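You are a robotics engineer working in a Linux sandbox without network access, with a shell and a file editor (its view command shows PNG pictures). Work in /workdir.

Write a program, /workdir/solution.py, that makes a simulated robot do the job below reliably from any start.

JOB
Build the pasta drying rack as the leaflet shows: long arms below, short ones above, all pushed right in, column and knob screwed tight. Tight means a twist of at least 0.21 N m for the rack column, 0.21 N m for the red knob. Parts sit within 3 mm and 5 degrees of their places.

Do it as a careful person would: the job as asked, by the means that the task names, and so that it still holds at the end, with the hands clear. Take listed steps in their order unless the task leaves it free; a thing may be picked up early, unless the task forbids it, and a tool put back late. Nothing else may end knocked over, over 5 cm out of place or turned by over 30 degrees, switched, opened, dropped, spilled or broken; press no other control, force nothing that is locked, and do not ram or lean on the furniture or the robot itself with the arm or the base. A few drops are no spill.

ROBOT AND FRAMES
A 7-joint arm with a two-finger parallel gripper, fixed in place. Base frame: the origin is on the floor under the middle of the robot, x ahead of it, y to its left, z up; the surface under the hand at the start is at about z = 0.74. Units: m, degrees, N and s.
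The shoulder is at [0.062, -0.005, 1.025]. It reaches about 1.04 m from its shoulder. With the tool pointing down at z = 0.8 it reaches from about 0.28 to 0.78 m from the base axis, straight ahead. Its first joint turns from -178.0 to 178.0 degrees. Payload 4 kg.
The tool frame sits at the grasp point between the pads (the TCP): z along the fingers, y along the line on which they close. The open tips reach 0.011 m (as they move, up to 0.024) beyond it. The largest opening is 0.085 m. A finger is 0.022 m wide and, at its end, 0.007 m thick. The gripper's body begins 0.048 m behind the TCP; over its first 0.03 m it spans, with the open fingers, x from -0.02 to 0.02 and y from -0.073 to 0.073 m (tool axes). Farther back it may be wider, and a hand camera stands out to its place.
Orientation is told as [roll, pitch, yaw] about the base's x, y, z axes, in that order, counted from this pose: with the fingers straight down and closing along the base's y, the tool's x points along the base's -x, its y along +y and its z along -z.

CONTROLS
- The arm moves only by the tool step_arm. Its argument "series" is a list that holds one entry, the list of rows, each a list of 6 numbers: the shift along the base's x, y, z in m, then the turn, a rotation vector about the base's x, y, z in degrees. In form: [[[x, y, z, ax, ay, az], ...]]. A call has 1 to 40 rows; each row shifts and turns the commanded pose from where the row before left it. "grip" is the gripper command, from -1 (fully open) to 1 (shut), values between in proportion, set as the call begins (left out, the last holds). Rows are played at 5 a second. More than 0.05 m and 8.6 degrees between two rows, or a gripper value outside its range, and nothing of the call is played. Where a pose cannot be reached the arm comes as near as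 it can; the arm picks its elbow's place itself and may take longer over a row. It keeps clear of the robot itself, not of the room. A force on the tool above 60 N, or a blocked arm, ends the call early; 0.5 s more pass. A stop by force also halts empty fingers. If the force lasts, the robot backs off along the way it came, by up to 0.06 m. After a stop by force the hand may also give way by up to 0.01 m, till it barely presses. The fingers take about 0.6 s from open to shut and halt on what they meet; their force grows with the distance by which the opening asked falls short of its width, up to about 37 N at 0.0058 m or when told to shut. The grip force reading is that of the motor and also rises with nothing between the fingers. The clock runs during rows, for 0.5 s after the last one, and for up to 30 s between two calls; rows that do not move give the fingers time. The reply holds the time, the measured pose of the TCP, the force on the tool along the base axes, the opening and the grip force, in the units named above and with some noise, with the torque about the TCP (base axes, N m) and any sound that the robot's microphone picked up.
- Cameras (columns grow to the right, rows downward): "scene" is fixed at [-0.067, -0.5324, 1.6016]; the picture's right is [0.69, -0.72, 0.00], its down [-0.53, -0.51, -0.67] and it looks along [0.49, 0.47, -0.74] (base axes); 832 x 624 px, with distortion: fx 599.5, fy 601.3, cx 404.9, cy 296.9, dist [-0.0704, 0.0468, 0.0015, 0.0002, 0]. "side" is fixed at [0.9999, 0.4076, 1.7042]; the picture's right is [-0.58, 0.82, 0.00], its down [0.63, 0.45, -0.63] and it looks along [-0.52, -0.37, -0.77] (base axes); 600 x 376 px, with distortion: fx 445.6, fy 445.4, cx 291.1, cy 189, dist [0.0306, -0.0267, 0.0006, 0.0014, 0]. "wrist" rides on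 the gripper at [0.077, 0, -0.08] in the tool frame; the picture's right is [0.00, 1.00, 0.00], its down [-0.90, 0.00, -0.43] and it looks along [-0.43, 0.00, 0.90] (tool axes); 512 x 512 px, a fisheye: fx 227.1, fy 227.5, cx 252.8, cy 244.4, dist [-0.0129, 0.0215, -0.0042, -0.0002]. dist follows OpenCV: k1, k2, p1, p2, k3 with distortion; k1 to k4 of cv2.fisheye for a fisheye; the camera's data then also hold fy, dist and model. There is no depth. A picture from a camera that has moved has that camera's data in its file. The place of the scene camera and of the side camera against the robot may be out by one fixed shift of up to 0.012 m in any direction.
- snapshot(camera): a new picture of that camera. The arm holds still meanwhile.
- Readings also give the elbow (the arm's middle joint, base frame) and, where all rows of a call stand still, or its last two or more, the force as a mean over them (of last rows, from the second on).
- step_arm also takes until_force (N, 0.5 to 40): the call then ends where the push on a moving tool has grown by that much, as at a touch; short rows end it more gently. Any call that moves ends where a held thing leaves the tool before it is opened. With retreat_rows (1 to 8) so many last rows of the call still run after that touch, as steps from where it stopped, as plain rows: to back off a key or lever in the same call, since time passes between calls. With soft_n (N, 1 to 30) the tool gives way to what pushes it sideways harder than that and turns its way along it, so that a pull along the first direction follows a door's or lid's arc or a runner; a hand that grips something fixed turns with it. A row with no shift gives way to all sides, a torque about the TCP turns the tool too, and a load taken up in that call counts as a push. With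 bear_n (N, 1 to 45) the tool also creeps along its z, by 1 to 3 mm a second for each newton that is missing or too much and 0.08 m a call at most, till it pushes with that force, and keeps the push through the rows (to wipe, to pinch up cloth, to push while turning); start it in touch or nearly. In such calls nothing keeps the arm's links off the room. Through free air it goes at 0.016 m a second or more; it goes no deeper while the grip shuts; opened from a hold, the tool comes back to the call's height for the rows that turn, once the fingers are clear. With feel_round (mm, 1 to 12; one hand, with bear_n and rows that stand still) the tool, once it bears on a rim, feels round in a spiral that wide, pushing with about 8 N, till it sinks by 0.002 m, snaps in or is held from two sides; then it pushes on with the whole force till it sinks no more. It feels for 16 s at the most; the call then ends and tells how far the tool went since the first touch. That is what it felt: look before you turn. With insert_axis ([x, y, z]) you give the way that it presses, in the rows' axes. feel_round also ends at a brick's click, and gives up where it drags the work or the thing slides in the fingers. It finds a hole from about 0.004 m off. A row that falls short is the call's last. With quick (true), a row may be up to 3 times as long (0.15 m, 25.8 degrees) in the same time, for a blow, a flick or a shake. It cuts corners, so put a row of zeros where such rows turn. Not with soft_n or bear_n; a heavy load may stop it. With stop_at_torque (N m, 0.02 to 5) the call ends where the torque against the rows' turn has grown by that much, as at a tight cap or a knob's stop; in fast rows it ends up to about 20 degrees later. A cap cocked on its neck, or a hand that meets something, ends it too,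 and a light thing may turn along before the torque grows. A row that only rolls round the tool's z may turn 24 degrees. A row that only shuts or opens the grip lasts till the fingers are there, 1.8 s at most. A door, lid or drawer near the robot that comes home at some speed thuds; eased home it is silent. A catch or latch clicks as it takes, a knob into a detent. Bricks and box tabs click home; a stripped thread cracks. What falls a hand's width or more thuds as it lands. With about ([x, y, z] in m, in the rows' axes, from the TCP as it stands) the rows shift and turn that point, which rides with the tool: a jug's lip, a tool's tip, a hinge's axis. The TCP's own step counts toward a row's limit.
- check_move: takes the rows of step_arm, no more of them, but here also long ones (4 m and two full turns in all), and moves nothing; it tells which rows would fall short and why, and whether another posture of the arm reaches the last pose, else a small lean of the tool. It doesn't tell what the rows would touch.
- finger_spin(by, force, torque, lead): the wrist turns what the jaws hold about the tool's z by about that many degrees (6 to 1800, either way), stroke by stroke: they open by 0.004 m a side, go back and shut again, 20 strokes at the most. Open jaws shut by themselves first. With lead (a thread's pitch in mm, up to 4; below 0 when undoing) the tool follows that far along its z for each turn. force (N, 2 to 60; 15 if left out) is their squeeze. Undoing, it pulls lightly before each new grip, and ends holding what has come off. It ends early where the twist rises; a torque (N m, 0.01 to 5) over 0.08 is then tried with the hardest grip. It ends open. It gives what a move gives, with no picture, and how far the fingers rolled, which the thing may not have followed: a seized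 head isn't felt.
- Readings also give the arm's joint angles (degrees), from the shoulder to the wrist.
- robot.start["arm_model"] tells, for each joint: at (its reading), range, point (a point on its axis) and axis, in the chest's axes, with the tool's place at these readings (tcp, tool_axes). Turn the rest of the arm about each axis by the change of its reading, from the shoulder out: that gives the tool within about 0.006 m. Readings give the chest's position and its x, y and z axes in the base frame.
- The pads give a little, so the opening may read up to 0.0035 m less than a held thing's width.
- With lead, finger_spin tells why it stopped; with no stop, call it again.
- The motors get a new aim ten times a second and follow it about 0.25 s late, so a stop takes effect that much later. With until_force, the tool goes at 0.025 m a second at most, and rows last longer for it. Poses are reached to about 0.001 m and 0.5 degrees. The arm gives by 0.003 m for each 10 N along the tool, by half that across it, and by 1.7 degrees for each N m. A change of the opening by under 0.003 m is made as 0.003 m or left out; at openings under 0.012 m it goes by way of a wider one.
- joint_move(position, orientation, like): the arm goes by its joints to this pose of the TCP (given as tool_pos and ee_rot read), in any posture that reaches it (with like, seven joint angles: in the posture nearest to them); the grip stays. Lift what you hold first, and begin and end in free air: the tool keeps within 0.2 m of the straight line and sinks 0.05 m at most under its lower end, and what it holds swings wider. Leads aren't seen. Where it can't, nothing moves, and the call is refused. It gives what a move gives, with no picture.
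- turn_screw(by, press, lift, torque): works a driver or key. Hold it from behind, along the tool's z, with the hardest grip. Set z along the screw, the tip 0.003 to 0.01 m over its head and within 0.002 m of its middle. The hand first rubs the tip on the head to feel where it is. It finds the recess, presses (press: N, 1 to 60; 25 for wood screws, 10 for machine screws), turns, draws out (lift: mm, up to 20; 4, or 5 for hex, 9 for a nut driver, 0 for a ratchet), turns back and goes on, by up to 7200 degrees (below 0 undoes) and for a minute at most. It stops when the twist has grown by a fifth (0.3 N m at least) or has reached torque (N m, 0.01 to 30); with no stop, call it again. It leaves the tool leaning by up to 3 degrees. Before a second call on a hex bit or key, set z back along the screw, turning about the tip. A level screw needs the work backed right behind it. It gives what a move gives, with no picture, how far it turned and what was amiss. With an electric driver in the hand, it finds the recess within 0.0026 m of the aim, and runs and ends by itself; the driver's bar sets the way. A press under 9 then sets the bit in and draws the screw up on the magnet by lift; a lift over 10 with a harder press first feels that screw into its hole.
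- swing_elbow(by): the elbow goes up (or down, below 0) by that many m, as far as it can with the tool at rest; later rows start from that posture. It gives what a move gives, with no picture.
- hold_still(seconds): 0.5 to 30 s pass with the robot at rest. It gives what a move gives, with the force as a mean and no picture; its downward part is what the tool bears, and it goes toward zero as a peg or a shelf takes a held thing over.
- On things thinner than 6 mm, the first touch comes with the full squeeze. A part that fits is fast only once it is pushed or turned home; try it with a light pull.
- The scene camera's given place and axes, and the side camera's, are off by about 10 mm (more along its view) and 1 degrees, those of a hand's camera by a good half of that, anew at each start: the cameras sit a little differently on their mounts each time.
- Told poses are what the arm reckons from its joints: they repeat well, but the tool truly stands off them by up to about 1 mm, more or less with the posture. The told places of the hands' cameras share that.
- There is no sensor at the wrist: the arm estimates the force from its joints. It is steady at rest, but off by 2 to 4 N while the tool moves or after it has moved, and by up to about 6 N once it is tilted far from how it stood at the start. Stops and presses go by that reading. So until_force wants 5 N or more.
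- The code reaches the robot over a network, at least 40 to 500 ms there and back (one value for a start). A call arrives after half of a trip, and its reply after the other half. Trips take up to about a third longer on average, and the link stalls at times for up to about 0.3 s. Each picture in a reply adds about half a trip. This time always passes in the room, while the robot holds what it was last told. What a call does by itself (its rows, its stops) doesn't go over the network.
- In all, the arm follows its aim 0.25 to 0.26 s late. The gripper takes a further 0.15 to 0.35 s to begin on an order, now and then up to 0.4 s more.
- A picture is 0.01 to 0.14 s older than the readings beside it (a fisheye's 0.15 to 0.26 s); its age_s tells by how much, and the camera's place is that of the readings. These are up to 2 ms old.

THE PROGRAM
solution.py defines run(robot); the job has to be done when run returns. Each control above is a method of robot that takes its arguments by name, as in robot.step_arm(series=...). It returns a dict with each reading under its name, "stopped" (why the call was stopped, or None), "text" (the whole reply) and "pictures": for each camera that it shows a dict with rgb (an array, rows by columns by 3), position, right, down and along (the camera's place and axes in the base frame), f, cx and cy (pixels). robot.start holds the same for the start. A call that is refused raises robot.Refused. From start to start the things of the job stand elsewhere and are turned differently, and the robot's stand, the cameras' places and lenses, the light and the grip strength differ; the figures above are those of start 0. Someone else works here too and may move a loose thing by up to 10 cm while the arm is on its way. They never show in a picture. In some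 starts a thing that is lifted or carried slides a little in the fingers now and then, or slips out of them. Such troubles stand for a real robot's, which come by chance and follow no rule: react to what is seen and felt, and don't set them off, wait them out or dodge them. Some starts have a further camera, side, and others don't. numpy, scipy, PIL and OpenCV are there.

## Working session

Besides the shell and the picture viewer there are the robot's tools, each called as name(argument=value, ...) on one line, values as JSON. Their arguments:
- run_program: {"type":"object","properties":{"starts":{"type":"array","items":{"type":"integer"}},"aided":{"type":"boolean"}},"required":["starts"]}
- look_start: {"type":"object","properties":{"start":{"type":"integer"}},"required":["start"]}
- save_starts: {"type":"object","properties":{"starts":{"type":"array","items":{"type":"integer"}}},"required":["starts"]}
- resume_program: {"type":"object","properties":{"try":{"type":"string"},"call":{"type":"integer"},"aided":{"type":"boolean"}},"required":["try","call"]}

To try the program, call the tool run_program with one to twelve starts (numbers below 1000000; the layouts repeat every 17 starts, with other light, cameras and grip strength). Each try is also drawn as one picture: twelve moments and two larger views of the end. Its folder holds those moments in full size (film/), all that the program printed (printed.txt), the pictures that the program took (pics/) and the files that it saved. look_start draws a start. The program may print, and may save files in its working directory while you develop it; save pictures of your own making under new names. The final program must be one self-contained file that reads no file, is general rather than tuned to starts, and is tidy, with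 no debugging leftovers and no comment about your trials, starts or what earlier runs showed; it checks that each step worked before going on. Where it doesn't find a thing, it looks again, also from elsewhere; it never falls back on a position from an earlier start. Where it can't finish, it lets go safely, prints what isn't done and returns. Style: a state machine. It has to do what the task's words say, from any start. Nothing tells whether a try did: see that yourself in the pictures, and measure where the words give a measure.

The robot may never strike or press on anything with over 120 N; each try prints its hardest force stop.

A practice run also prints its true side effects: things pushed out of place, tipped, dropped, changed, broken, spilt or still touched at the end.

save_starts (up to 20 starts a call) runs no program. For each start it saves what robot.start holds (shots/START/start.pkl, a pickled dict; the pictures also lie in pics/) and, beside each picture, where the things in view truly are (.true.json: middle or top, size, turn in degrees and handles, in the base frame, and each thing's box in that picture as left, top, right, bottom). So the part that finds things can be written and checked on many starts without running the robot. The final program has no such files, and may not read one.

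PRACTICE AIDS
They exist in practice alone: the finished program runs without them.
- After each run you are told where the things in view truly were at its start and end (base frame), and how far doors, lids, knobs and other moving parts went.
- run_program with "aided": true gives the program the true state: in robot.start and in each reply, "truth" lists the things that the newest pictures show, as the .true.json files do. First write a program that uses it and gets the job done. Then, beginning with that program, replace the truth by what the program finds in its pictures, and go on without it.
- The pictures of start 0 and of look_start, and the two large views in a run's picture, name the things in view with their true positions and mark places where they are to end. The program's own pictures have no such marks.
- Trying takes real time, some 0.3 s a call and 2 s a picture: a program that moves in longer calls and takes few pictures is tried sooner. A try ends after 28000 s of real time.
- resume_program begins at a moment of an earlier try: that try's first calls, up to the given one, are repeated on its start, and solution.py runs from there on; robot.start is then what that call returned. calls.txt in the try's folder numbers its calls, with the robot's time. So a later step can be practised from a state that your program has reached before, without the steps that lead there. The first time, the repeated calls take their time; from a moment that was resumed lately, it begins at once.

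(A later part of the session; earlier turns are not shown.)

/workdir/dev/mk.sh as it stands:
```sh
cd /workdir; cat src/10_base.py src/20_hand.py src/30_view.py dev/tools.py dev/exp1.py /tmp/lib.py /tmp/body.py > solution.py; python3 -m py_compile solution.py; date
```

```bash
cd /workdir && ls -la . src runs | head -80 && cat src/10_base.py src/20_hand.py
```

```text
.:
total 72
drwxr-xr-x  9 agent agent  4096 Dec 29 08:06 .
drwxr-xr-x 22 root  root   4096 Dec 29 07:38 ..
drwxr-xr-x  2 agent agent  4096 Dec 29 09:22 __pycache__
drwxr-xr-x  2 agent agent  4096 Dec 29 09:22 dev
drwxr-xr-x  2 agent agent  4096 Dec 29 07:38 pics
drwxr-xr-x 27 agent agent  4096 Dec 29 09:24 runs
drwxr-xr-x 19 agent agent  4096 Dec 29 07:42 shots
-rw-r--r--  1 agent agent 35258 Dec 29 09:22 solution.py
drwxr-xr-x  2 agent agent  4096 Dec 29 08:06 src
drwxr-xr-x  3 agent agent  4096 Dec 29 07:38 start0

runs:
total 108
drwxr-xr-x 27 agent agent 4096 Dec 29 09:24 .
drwxr-xr-x  9 agent agent 4096 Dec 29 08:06 ..
drwxr-xr-x  3 agent agent 4096 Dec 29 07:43 002_start7
drwxr-xr-x  4 agent agent 4096 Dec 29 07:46 003_start7
drwxr-xr-x  4 agent agent 4096 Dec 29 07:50 004_start5
drwxr-xr-x  4 agent agent 4096 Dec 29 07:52 005_start5
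drwxr-xr-x  4 agent agent 4096 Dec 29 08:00 006_start5
drwxr-xr-x  4 agent agent 4096 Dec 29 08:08 007_start7
drwxr-xr-x  4 agent agent 4096 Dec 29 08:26 008_start7
drwxr-xr-x  4 agent agent 4096 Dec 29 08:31 009_start7
drwxr-xr-x  4 agent agent 4096 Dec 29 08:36 010_start7
drwxr-xr-x  4 agent agent 4096 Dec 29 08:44 011_start7
drwxr-xr-x  4 agent agent 4096 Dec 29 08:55 012_start7
drwxr-xr-x  4 agent agent 4096 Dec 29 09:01 013_start7
drwxr-xr-x  4 agent agent 4096 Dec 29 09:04 014_start7
drwxr-xr-x  4 agent agent 4096 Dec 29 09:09 015_start7
drwxr-xr-x  4 agent agent 4096 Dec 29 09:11 016_start7
drwxr-xr-x  4 agent agent 4096 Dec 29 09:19 017_start7
drwxr-xr-x  4 agent agent 4096 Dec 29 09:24 018_start17
drwxr-xr-x  4 agent agent 4096 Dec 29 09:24 018_start18
drwxr-xr-x  4 agent agent 4096 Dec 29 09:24 018_start19
drwxr-xr-x  4 agent agent 4096 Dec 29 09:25 018_start20
drwxr-xr-x  4 agent agent 4096 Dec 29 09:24 018_start21
drwxr-xr-x  4 agent agent 4096 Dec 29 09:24 018_start22
drwxr-xr-x  4 agent agent 4096 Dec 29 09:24 018_start23
drwxr-xr-x  4 agent agent 4096 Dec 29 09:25 018_start24
drwxr-xr-x  4 agent agent 4096 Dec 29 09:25 018_start25

src:
total 44
drwxr-xr-x 2 agent agent  4096 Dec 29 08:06 .
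drwxr-xr-x 9 agent agent  4096 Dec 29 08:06 ..
-rw-r--r-- 1 agent agent  4748 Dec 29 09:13 10_base.py
-rw-r--r-- 1 agent agent  8442 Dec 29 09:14 20_hand.py
-rw-r--r-- 1 agent agent 13374 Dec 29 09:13 30_view.py
import cv2
import numpy as np
from scipy.ndimage import map_coordinates
from scipy.spatial.transform import Rotation

UP = np.array([0.0, 0.0, 1.0])
TOOL_DOWN = np.diag([-1.0, 1.0, -1.0])
CAMERA_AT = np.array([0.0773, 0.0, -0.0799])
CAMERA_AXES = np.array([[0.0, 1.0, 0.0], [-0.9028, 0.0, -0.43], [-0.43, 0.0, 0.9028]]).T
FULL_OPENING = 0.085
TALL = 0.29


class Trouble(Exception):
    """A step did not work; the state machine decides how to go on."""


class Dropped(Trouble):
    """The held part has left the fingers."""


# ---------------------------------------------------------------- geometry

def norm(v):
    return float(np.linalg.norm(v))


def unit(v):
    return v / np.maximum(np.linalg.norm(v, axis=-1, keepdims=True), 1e-12)


def flat(v):
    return np.asarray(v, float) * [1.0, 1.0, 0.0]


def at_height(p, z):
    return np.array([p[0], p[1], z])


def wrap(angle, period=360.0):
    return (angle + period / 2) % period - period / 2


def toward(heading):
    return np.array([np.cos(np.radians(heading)), np.sin(np.radians(heading)), 0.0])


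def heading_of(v):
    return float(np.degrees(np.arctan2(v[1], v[0])))


def turn(vector):
    """Rotation matrix of a rotation vector in degrees."""
    return Rotation.from_rotvec(vector, degrees=True).as_matrix()


def turn_of(matrix):
    return Rotation.from_matrix(matrix).as_rotvec(degrees=True)


def turn_onto(a, b):
    """The shortest rotation that takes the unit vector a to b."""
    return turn(unit(np.cross(a, b)) * angle_between(a, b))


def angle_between(a, b):
    return float(np.degrees(np.arctan2(norm(np.cross(a, b)), np.dot(a, b))))


def frame_about(axis):
    x = unit(np.cross([0.0, 1.0, 0.0] if abs(axis[2]) > 0.7 else UP, axis))
    return np.column_stack([x, np.cross(axis, x), axis])


def tool_frame(heading, lean=0.0, roll=0.0):
    """Tool axes with the camera's side toward heading, the fingers leaning that way and rolled about it."""
    return turn(UP * heading) @ turn([roll, 0, 0]) @ turn([0, -lean, 0]) @ np.diag([1.0, -1.0, -1.0])


def tool_heading(rot):
    return heading_of(rot[:, 1]) + 90.0


def tip_reach(opening):
    """How far the finger tips stand beyond the TCP at this opening."""
    return 0.0243 - 0.05715 * (1 - np.sqrt(1 - (opening / 0.1143 - 0.092) ** 2))


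def low_corner(rot, opening):
    """From the TCP to the lowest edge of the pads."""
    return rot @ [-0.011 * np.sign(rot[2, 0]), 0.0, tip_reach(opening)]


# ---------------------------------------------------------------- the arm

class Kinematics:
    """The arm's own model, for choosing poses that it reaches with room to spare."""

    def __init__(self, start):
        model, chest = start["arm_model"], np.array(start["chest position"])
        self.zero = np.array(model["at"])
        self.limits = np.array(model["range"])
        self.points = np.array(model["point"]) + chest
        self.axes = unit(np.array(model["axis"]))
        self.tcp = np.array(model["tcp"]) + chest
        self.tool = np.array(model["tool_axes"]).T
        self.base = flat(self.points[0])

    def bearing(self, p):
        return heading_of(p - self.base)

    def forward(self, q):
        """The pose of the tool and the places of the joints."""
        rot, shift, points = np.eye(3), np.zeros(3), []
        for joint, point in zip(turn(self.axes * (q - self.zero)[:, None]), self.points):
            points.append(rot @ point + shift)
            shift = shift + rot @ (point - joint @ point)
            rot = rot @ joint
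        return rot @ self.tcp + shift, rot @ self.tool, np.array(points)

    def posture(self, p, rot):
        """The joint angles for a pose, with the elbow up and the wrist bent down."""
        shoulder, elbow, wrist = self.points[[1, 3, 5]]
        upper, fore = norm(elbow - shoulder), norm(wrist - elbow)
        reach = p - rot[:, 2] * norm(self.tcp - wrist) - at_height(self.base, shoulder[2])
        bend = np.arccos(np.clip((reach @ reach - upper ** 2 - fore ** 2) / (2 * upper * fore), -1, 1))
        lift = np.arctan2(norm(flat(reach)), reach[2]) - np.arctan2(fore * np.sin(bend), upper + fore * np.cos(bend))
        arm = [heading_of(reach), np.degrees(lift), 0.0, np.degrees(bend)]
        left = self.forward(np.array(arm + [0.0, 0.0, 0.0]))[1].T @ rot
        hand = [np.arctan2(left[1, 2], -left[0, 2]), np.arccos(np.clip(left[2, 2], -1, 1)),
                np.arctan2(left[2, 1], left[2, 0])]
        return np.r_[arm, np.degrees(hand)]

    def leeway(self, q):
        """The degrees that a posture keeps from the joints' ends and from a straight elbow or wrist."""
        ends = min(np.min(q - self.limits[:, 0]), np.min(self.limits[:, 1] - q))
        return min(ends, q[3] - 12, q[5] - 4, 125 - abs(q[4]))


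class Room:
    """What the hand has to keep clear of: the things on the table, the rack, the leaflet and the wall."""

    def __init__(self):
        self.table = 0.74
        self.rack, self.tiers = None, []
        self.to_tall = None

    def clearance(self, points, low=True):
        height = points[..., 2] - self.table
        gap = height - 0.04 if low else np.ones_like(height)
        for radius, top in self.tiers:
            aside, above = np.linalg.norm(flat(points - self.rack), axis=-1) - radius, height - top
            gap = np.minimum(gap, np.maximum(aside, above))
        if self.to_tall is not None:
            aside = Plan.read(self.to_tall, points)
            gap = np.minimum(gap, np.maximum(aside + 0.4 * np.minimum(height, TALL), height - TALL))
        return gap


class Hand:
    """Moves the tool and keeps track of the pose that it was last told."""

    STILL = [np.zeros(6)]

    def __init__(self, robot):
        self.robot = robot
        self.arm, self.room = Kinematics(robot.start), Room()
        self.mount = np.zeros(6)
        self.load = None
        self.note(robot.start, keep_aim=False)

    def note(self, reply, keep_aim=False):
        self.reply = reply
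        self.p = np.array(reply["tool_pos"])
        self.rot = Rotation.from_euler("xyz", reply["ee_rot"], degrees=True).as_matrix() @ TOOL_DOWN
        self.force = np.array(reply.get("mean force", reply["wrist_force"]))
        self.opening = reply["opening"]
        self.joints = np.array(reply["joint angles"])
        if not keep_aim:
            self.aim_p, self.aim_rot = self.p, self.rot

    def play(self, rows, **options):
        """Plays the rows; True if they all ran."""
        for first in range(0, len(rows), 40):
            part = np.array(rows[first:first + 40], float)
            reply = self.robot.step_arm(series=[part.tolist()], **options)
            for row in part:
                self.aim_p, self.aim_rot = self.aim_p + row[:3], turn(row[3:]) @ self.aim_rot
            cut = bool(reply["stopped"]) or "out of reach" in reply["text"]
            self.note(reply, keep_aim=not (cut or "bear_n" in options or "soft_n" in options))
            if cut:
                return False
        return True

    def rows(self, poses, step=0.04):
        """Rows from the pose last told through the given poses."""
        rows, (p0, rot0) = [], (self.aim_p, self.aim_rot)
        for p, rot in poses:
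            shift, spin = p - p0, turn_of(rot @ rot0.T)
            count = max(1, int(np.ceil(max(norm(shift) / step, norm(spin) / 8.4))))
            rows, p0, rot0 = rows + [np.r_[shift, spin] / count] * count, p, rot
        return rows

    def move(self, p, rot=None, step=0.04, **options):
        """A straight move; True if nothing stopped it."""
        return self.play(self.rows([(p, self.aim_rot if rot is None else rot)], step) + self.STILL * 2, **options)

    def go(self, p, rot=None, step=0.04, within=0.003, point=np.zeros(3)):
        """A straight move through free air that brings a point of the tool to its place."""
        rot = self.aim_rot if rot is None else rot
        goal = p + rot @ point
        for _ in range(4):
            if not self.move(p, rot, step):
                raise Trouble("a move did not arrive: %s" % (self.reply["stopped"] or "out of reach"))
            miss = goal - self.p - self.rot @ point
            if norm(miss) < within:
                return
            p = p + 0.7 * miss

    def body(self, q):
        """Middles and radii of balls that cover the forearm, the gripper and what it holds."""
        p, rot, joints = self.arm.forward(q)
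        half = self.opening / 2 + 0.005
        balls = [(0, half, 0.005, 0.015), (0, -half, 0.005, 0.015), (0, 0.05, -0.05, 0.025), (0, -0.05, -0.05, 0.025),
                 (0, 0, -0.09, 0.042), (0.078, 0, -0.09, 0.022), (0, 0, -0.17, 0.07), (0, 0, -0.26, 0.055)]
        if self.load:
            balls += [(*self.load.at(s), self.load.shape.radius) for s in np.linspace(0, self.load.shape.extent, 6)]
        balls = np.array(balls)
        forearm = joints[5] + np.outer([0.0, 0.3, 0.6, 1.0], joints[3] - joints[5])
        return np.vstack([balls[:, :3] @ rot.T + p, forearm]), np.r_[balls[:, 3], [0.055] * 4]

    def clearance(self, q, low=True):
        middles, radii = self.body(q)
        return float(np.min(self.room.clearance(middles, low) - radii))

    def ease(self, poses, clear=0.03):
        """How well the arm takes these poses, in degrees of leeway; a lack of clearance counts against it."""
        postures = [self.arm.posture(*pose) for pose in poses]
        leeway = min(self.arm.leeway(q) for q in postures)
        lack = clear - min(self.clearance(q, low=False) for q in postures)
        return min(leeway, 20 + 0.1 * leeway) - 500 * max(lack, 0) - 0.02 * abs(postures[0][6] - self.joints[6])

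    def raised(self, p, rot, height):
        """The posture nearest to a pose at which the tool is at least that high over the table."""
        outward, p = unit(flat(p - self.arm.base)), at_height(p, max(p[2], self.room.table + height))
        postures = [self.arm.posture(p + outward * d, rot) for d in (0, -0.04, 0.04, -0.08, -0.13, 0.1, -0.19, -0.26)]
        return max(postures, key=lambda q: min(self.arm.leeway(q), 6))

    def route(self, p, rot):
        """Postures that lead to a pose: straight there if that is clear, or else over the top."""
        first, last = self.arm.posture(self.aim_p, self.aim_rot), self.arm.posture(p, rot)
        winding = self.joints + wrap(first - self.joints) - first
        first, routes = first + winding, []
        for height in (0.0, 0.11, 0.18, 0.25, 0.32, 0.38, 0.44):
            over = self.raised(self.aim_p, self.aim_rot, height)
            corners = [first, first + wrap(over - first), self.raised(p, rot, height), last]
            route = [first] + [a + (b - a) * t for a, b in zip(corners, corners[1:])
                               for t in np.linspace(0, 1, 2 + int(np.abs(b - a).max() / 3))[1:]]
            gaps = np.array([self.clearance(q) for q in route])
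            gone = np.r_[0, np.cumsum(np.abs(np.diff(route, axis=0)).max(1))]
            wanted = np.minimum(0.04, np.minimum(gaps[0] + 0.002 * gone, gaps[-1] + 0.002 * (gone[-1] - gone)))
            routes.append((min(np.min(gaps - wanted), -0.012), route))
            if routes[-1][0] == -0.012:
                break
        return max(routes, key=lambda r: r[0])[1]

    def paced(self, route):
        """The postures of a route that lie one row apart."""
        poses = [self.arm.forward(q)[:2] for q in route]
        rows = np.cumsum([0] + [max(norm(b[0] - a[0]) / 0.044, norm(turn_of(b[1] @ a[1].T)) / 7.8, 1e-6)
                                for a, b in zip(poses, poses[1:])])
        marks = np.linspace(0, rows[-1], 2 + int(rows[-1]))[1:]
        return np.column_stack([np.interp(marks, rows, joint) for joint in np.transpose(route)])

    def travel(self, p, rot):
        """Goes through free air to a pose, clear of the room and with the elbow up."""
        route = self.paced(self.route(p, rot))
        poses = [self.arm.forward(q)[:2] for q in route]
        if not self.play(self.rows(poses[:-1] + [(p, rot)], step=0.049) + self.STILL * 2):
            if self.reply["stopped"]:
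                raise Trouble("a move was stopped: %s" % self.reply["stopped"])
            nearest = min(range(len(route)), key=lambda i: norm(poses[i][0] - self.p)
                          + 0.003 * norm(turn_of(poses[i][1] @ self.rot.T)))
            for q in [*route[nearest + 3:-1:5], route[-1]]:
                self.swing(q)
        if abs(self.joints[2]) > 20:
            self.note(self.robot.swing_elbow(by=0.3))
        if norm(self.p - p) > 0.003 or norm(turn_of(self.rot @ rot.T)) > 1.5:
            self.go(p, rot)

    def swing(self, q):
        p, rot = self.arm.forward(q)[:2]
        angles = Rotation.from_matrix(rot @ TOOL_DOWN).as_euler("xyz", degrees=True)
        try:
            self.note(self.robot.joint_move(position=p.tolist(), orientation=angles.tolist(), like=q.tolist()))
        except self.robot.Refused:
            raise Trouble("the arm finds no way to the pose") from None

    def open_to(self, width):
        self.play(self.STILL, grip=float(np.clip(1 - 2 * width / FULL_OPENING, -1, 1)))

    def look(self):
        return View(self.robot.snapshot(camera="wrist")["pictures"]["wrist"], self)
```

```bash
cd /workdir && cat src/30_view.py
```

```text
# ---------------------------------------------------------------- pictures

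class View:
    """One picture of the wrist camera, with the pose of the tool that took it."""

    def __init__(self, picture, hand):
        self.rgb = cv2.GaussianBlur(picture["rgb"].astype(np.float32), (0, 0), 0.6)
        self.haze = 0.15 * float(self.rgb[100:300, 100:400].mean())
        self.focal = np.array([picture["f"], picture["fy"]])
        self.middle = np.array([picture["cx"], picture["cy"]])
        self.dist = np.array(picture["dist"], float)
        left, _, right = np.linalg.svd(np.column_stack([picture["right"], picture["down"], picture["along"]]))
        self.told_p, self.told_rot = np.array(picture["position"], float), left @ right
        self.tool_rot = self.told_rot @ CAMERA_AXES.T
        self.tool_p, self.opening = self.told_p - self.tool_rot @ CAMERA_AT, hand.opening
        self.remount(hand.mount)

    def remount(self, mount):
        """Corrects the told pose by a shift (m) and a turn (rad) in the camera's own axes."""
        self.p = self.told_p + self.told_rot @ mount[:3]
        self.rot = self.told_rot @ turn(np.degrees(mount[3:]))

    def project(self, points):
        c = (points - self.p) @ self.rot
        radius = np.maximum(np.hypot(c[..., 0], c[..., 1]), 1e-9)
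        angle = np.arctan2(radius, c[..., 2])
        bent = angle * np.polyval(np.r_[self.dist[3::-1], 1.0], angle ** 2)
        return c[..., :2] * (bent / radius)[..., None] * self.focal + self.middle

    def rays(self, pixels):
        plane = (pixels - self.middle) / self.focal
        bent = np.maximum(np.linalg.norm(plane, axis=-1, keepdims=True), 1e-9)
        angle = bent
        for _ in range(6):
            angle = bent / np.polyval(np.r_[self.dist[3::-1], 1.0], angle ** 2)
        return np.concatenate([plane * np.sin(angle) / bent, np.cos(angle)], -1) @ self.rot.T

    def colours(self, pixels):
        where = [pixels[..., 1], pixels[..., 0]]
        return np.stack([map_coordinates(self.rgb[..., k], where, order=1, mode="nearest") for k in range(3)], -1)

    def tone(self, colours, warm, light):
        """A blend of warmth (red over blue) and lightness that hardly depends on the exposure."""
        logs = np.log(colours + self.haze)
        return warm * (logs[..., 0] - logs[..., 2]) + light * logs.mean(-1)

    def sees(self, points, margin=0.002):
        """Which points lie in the picture, away from the outline of the gripper."""
        eye = (self.p - self.tool_p) @ self.tool_rot
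        rays = (points - self.tool_p) @ self.tool_rot - eye + 1e-9
        tip, half = tip_reach(self.opening), self.opening / 2
        boxes = [(0.022, -0.075, 0.075, -0.15, -0.046),
                 (0.011, half, half + 0.010, tip - 0.04, tip),
                 (0.014, half, half + 0.020, tip - 0.05, tip - 0.018),
                 (0.020, min(half, 0.01), half + 0.035, -0.06, tip - 0.04)]
        free = np.linalg.norm(self.project(points) - self.middle, axis=-1) < 240
        for x, y0, y1, z0, z1 in boxes:
            for side in (1, -1):
                a = (np.array([-x - margin, side * (y0 - margin), z0]) - eye) / rays
                b = (np.array([x + margin, side * (y1 + margin), z1 + margin]) - eye) / rays
                enter, leave = np.minimum(a, b).max(-1), np.maximum(a, b).min(-1)
                free &= ~((enter < leave) & (leave > 0) & (enter < 1.5))
        return free

    def edges(self, points, tangents, normals, reach, warm, light):
        """Looks across an outline for the edge where the tone falls outward.

        Gives the edge's pixels, the outline's normals in the picture and the edge's strength.
        """
        pixels = self.project(points)
        along = unit(self.project(points + 1e-4 * tangents) - pixels)
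        across = along[:, ::-1] * [1, -1]
        across *= np.sign(((self.project(points + 1e-4 * normals) - pixels) * across).sum(1))[:, None]
        steps = np.arange(-reach - 3, reach + 3.01, 0.5)
        line = pixels[:, None] + steps[None, :, None] * across[:, None]
        profile = np.mean([self.colours(line + k * along[:, None]) for k in (-1, 0, 1)], 0)
        tone = self.tone(profile, warm, light)
        fall = (tone[:, 4:-8] - tone[:, 8:-4]) * np.exp(-0.5 * (steps[6:-6] / (1.2 * reach)) ** 2)
        each, best = np.arange(len(points)), fall.argmax(1) + 6
        glow = profile ** 1.6
        contrast = glow[each, best - 4] - glow[each, best + 4]
        near = (glow[each[:, None], best[:, None] + np.arange(-6, 7)] * contrast[:, None]).sum(2)
        slope = near[:, :-2] - near[:, 2:]
        peak = slope[:, 1:-1].argmax(1) + 1
        a, b, c = slope[each, peak - 1], slope[each, peak], slope[each, peak + 1]
        offset = steps[best] + 0.5 * (peak - 5 + np.clip(0.5 * (a - c) / np.minimum(a - 2 * b + c, -1e-6), -1, 1))
        return pixels + offset[:, None] * across, across, fall.max(1)


# ---------------------------------------------------------------- the parts

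class Shape:
    """A turned part: its profile (height, radius in mm), its bore and how it differs from what is behind it."""

    def __init__(self, name, profile, light=0.0, bore=None, rod=0):
        self.name, self.light = name, light
        self.z, self.r = np.array(profile, float).T / 1000
        self.length, self.radius = self.z[-1], self.r.max()
        self.bore, self.extent = bore and bore / 1000, self.length + rod / 1000

    def outline(self, eye):
        """Points, tangents and outward normals of the silhouette that an eye sees, in the part's axes."""
        z, r = np.r_[0.0, self.z, self.length], np.r_[0.0, self.r, 0.0]
        faces = unit(np.column_stack([np.diff(z), -np.diff(r)]))
        distance, bearing = np.hypot(eye[0], eye[1]) + 1e-9, np.arctan2(eye[1], eye[0])
        pieces = []
        for j in range(1, len(z) - 1):
            if faces[j - 1, 0] * faces[j, 1] > faces[j - 1, 1] * faces[j, 0]:
                spokes = ring(int(np.clip(4200 * r[j], 32, 160)))
                facing = [faces[k, 0] * (spokes @ eye - r[j]) + faces[k, 1] * (eye[2] - z[j]) > 0 for k in (j - 1, j)]
                spokes = spokes[facing[0] != facing[1]]
                out = faces[j - 1] + faces[j]
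                pieces.append((spokes * r[j] + UP * z[j], np.cross(UP, spokes), spokes * out[0] + UP * out[1]))
            count = int(np.hypot(z[j + 1] - z[j], r[j + 1] - r[j]) / 0.0015)
            cosine = (r[j] - faces[j, 1] * (eye[2] - z[j]) / max(faces[j, 0], 1e-9)) / distance
            if count and abs(cosine) < 1:
                for side in (1, -1):
                    spoke = toward(np.degrees(bearing + side * np.arccos(cosine)))
                    a, b = spoke * r[j] + UP * z[j], spoke * r[j + 1] + UP * z[j + 1]
                    pieces.append((a + (np.arange(count)[:, None] + 0.5) / count * (b - a),
                                   np.tile(unit(b - a), (count, 1)),
                                   np.tile(spoke * faces[j, 0] + UP * faces[j, 1], (count, 1))))
        points, tangents, normals = (np.vstack(x) for x in zip(*pieces))
        shown = ~self.holds(points[:, None] + unit(eye - points)[:, None] * np.geomspace(0.002, 0.2, 24)[:, None],
                            -0.0003).any(1)
        return points[shown], tangents[shown], normals[shown]

    def holds(self, points, margin):
        radius = np.interp(points[..., 2], self.z, self.r, left=-1, right=-1)
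        return np.hypot(points[..., 0], points[..., 1]) < radius + margin


def ring(count):
    angles = np.linspace(0, 2 * np.pi, count, endpoint=False)
    return np.column_stack([np.cos(angles), np.sin(angles), 0 * angles])


def bevelled(radius, length, bevel):
    return [(0, radius - bevel), (bevel, radius), (length - bevel, radius), (length, radius - bevel)]


FOOT = Shape("marble foot", [(0, 89), (1, 90), (25.5, 90), (27, 88.5)], light=0.3)
COLLAR = Shape("collar", [(0, 27), (10.5, 27), (16, 19.2), (18, 13)], light=-0.5, bore=4.2)
COLUMN = Shape("column", [(0, 14), (1, 15), (22, 15), (29, 13.6), (92, 13.6), (98, 14.8), (105, 14.8)], rod=95)
LARGE_HUB = Shape("large hub", bevelled(29, 24, 1), light=-0.5, bore=5.05)
SLEEVE = Shape("spacer sleeve", bevelled(13.45, 36, 0.5), bore=5.05)
SMALL_HUB = Shape("small hub", bevelled(24, 24, 1), light=-0.5, bore=5.05)
KNOB = Shape("red knob", [(0, 10), (4.5, 10), (4.6, 12.5), (9, 16), (21, 16), (27, 13.2)])
LONG_ARM = Shape("long arm", bevelled(6.05, 165, 1.2))
SHORT_ARM = Shape("short arm", bevelled(6.05, 115, 1.2))


class Part:
    """A shape at a place: the middle of its base, and its axis."""

    def __init__(self, shape, base, axis=UP):
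        self.shape, self.base, self.axis = shape, np.array(base, float), unit(np.array(axis, float))
        self.support = 0.0

    def at(self, length):
        return self.base + self.axis * length

    @property
    def centre(self):
        return self.at(self.shape.length / 2)

    @property
    def top(self):
        return self.at(self.shape.length)

    def moved(self, shift, rot=np.eye(3)):
        return Part(self.shape, rot @ self.base + shift, rot @ self.axis)

    def hides(self, view, points):
        axes = frame_about(self.axis)
        ray = points[:, None] + (view.p - points)[:, None] * np.linspace(0.0, 0.95, 100)[:, None]
        return self.shape.holds((ray - self.base) @ axes, 0.002).any(1)

    def sightings(self, view, reach, before=()):
        """Outline points, how their pixels answer to a shift, their misses (px) and whether an edge was there."""
        axes, shape = frame_about(self.axis), self.shape
        eye = (view.p - self.base) @ axes
        outlines = [shape.outline(eye) + (1.0, shape.light)]
        if shape.bore and reach < 6 and eye[2] - shape.length > 0.5 * np.hypot(eye[0], eye[1]):
            spokes = ring(32)
            outlines.append((spokes * shape.bore + UP * shape.length, np.cross(UP, spokes), spokes, 0.0, -1.0))
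        found = []
        for points, tangents, normals, warm, light in outlines:
            points = points @ axes.T + self.base
            shown = view.sees(points)
            for other in before:
                shown &= ~other.hides(view, points)
            points = points[shown]
            edge, across, strength = view.edges(points, tangents[shown] @ axes.T, normals[shown] @ axes.T,
                                                reach, warm, light)
            pixels = view.project(points)
            slopes = [((view.project(points + 1e-5 * e) - pixels) * across).sum(1) / 1e-5 for e in np.eye(3)]
            found.append((points, np.column_stack(slopes), ((edge - pixels) * across).sum(1), strength > 0.04))
        return [np.concatenate(x) for x in zip(*found)]


def robust_solve(jacobian, misses, prior, pull, scale):
    """Least squares that pays little heed to stray edges; the rows of prior hold the step near pull."""
    step = np.zeros(jacobian.shape[1])
    for width in (4.0, 2.0, 1.4, 1.0, 1.0, 1.0):
        weight = 1.0 / (1 + ((misses - jacobian @ step) / (width * scale)) ** 2) ** 2 / (3 * scale) ** 2
        step = np.linalg.solve(jacobian.T @ (jacobian * weight[:, None]) + prior.T @ prior,
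                               jacobian.T @ (misses * weight) + prior.T @ prior @ pull)
    return step


def fit(views, guess, slack=(0.02, 0.02, 1e-5), sway=(0.001, 0.001, 0.001), axes=np.eye(3), reach=10, before=()):
    """Lays a part's outline onto the edges of the pictures.

    slack (m) and sway (degrees) tell how far it may shift along and turn about the given axes.
    Its support is then the share of the outline that lies on an edge.
    """
    prior = np.kron(np.eye(2), axes.T) / np.r_[slack, np.radians(sway)][:, None]
    part, gone = guess, np.zeros(6)
    for span in [r for r in (24, 16, 10, 10, 6, 4, 3, 2, 2) if r <= reach]:
        points, slopes, misses, seen = (np.concatenate(x) for x in zip(*(part.sightings(v, span, before)
                                                                         for v in views)))
        if seen.sum() < 12:
            return part.moved(0.0)
        jacobian = np.hstack([slopes, np.cross(points - part.centre, slopes)])
        step = robust_solve(jacobian[seen], misses[seen], prior, -gone, max(0.5, span / 4))
        rot = turn(np.degrees(step[3:]))
        part, gone = part.moved(part.centre - rot @ part.centre + step[:3], rot), gone + step
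        part.support = float(np.mean(seen & (np.abs(misses - jacobian @ step) < 1.0)))
    return part


def fit_mount(views, part):
    """Finds how the camera truly sits on the hand from several views of one standing part."""
    mount = np.zeros(6)
    prior = np.diag(1 / np.r_[[0.01] * 3, [0.015] * 3, [0.05] * 3])
    for span in (20, 20, 12, 8, 5, 3, 2, 2):
        rows, misses, support = [], [], []
        for view in views:
            view.remount(mount)
            points, slopes, miss, seen = part.sightings(view, span)
            rows.append(np.hstack([-slopes @ view.rot, -np.cross(points - view.p, slopes) @ view.rot, slopes])[seen])
            misses.append(miss[seen])
            support.append(np.mean(seen & (np.abs(miss) < 1.2)) if len(miss) else 0.0)
        step = robust_solve(np.vstack(rows), np.concatenate(misses), prior, np.r_[-mount, 0, 0, 0], max(0.7, span / 3))
        mount, part = mount + step[:6], part.moved(step[6:])
    part.support = min(support)
    return mount, part
```

```bash
cd /workdir && cat tools.py exp1.py lib_exp.py body_arm.py mk.sh off.py; echo ------; cat /tmp/body.py
```

```text
------
RESUME=None
def body(s,h,L):
    L.snapshot(camera='scene'); T=list(L.truth); 
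    for b in (65,30,-5,-40):
        h.travel(h.arm.base+toward(b)*0.45+UP*1.07,tool_frame(b,10)); h.look(); T+=L.truth
    discs=[t for t in T if t['name'] in('dark foot collar','large hub','small hub')]
    t=min(discs,key=lambda t:abs(norm(flat(np.array(t['centre'])-h.arm.base))-0.5)); c=np.array(t['centre']); b=h.arm.bearing(c)
    for hd,lean,dist,off in [(100,0,0.28,10),(100,0,0.13,25),(30,10,0.13,-20),(-70,40,0.14,40),(-110,15,0.15,0)]:
        def pose(d):
            rot=tool_frame(b+hd+d,lean); return eye_pose(c,rot,dist,ray=rot@turn([0,-off,0])@UP if off>0 else rot@turn([35 if off else -35,-25,0])@UP),rot
        P=max([pose(d) for d in (0,-20,20)],key=lambda P:min(15,h.ease([P])))
        P=(at_height(P[0],max(P[0][2],0.81)),P[1])
        h.travel(*P); h.look()
    print('t',h.reply['t'])cat: tools.py: No such file or directory
cat: exp1.py: No such file or directory
cat: lib_exp.py: No such file or directory
cat: body_arm.py: No such file or directory
cat: mk.sh: No such file or directory
cat: off.py: No such file or directory
```

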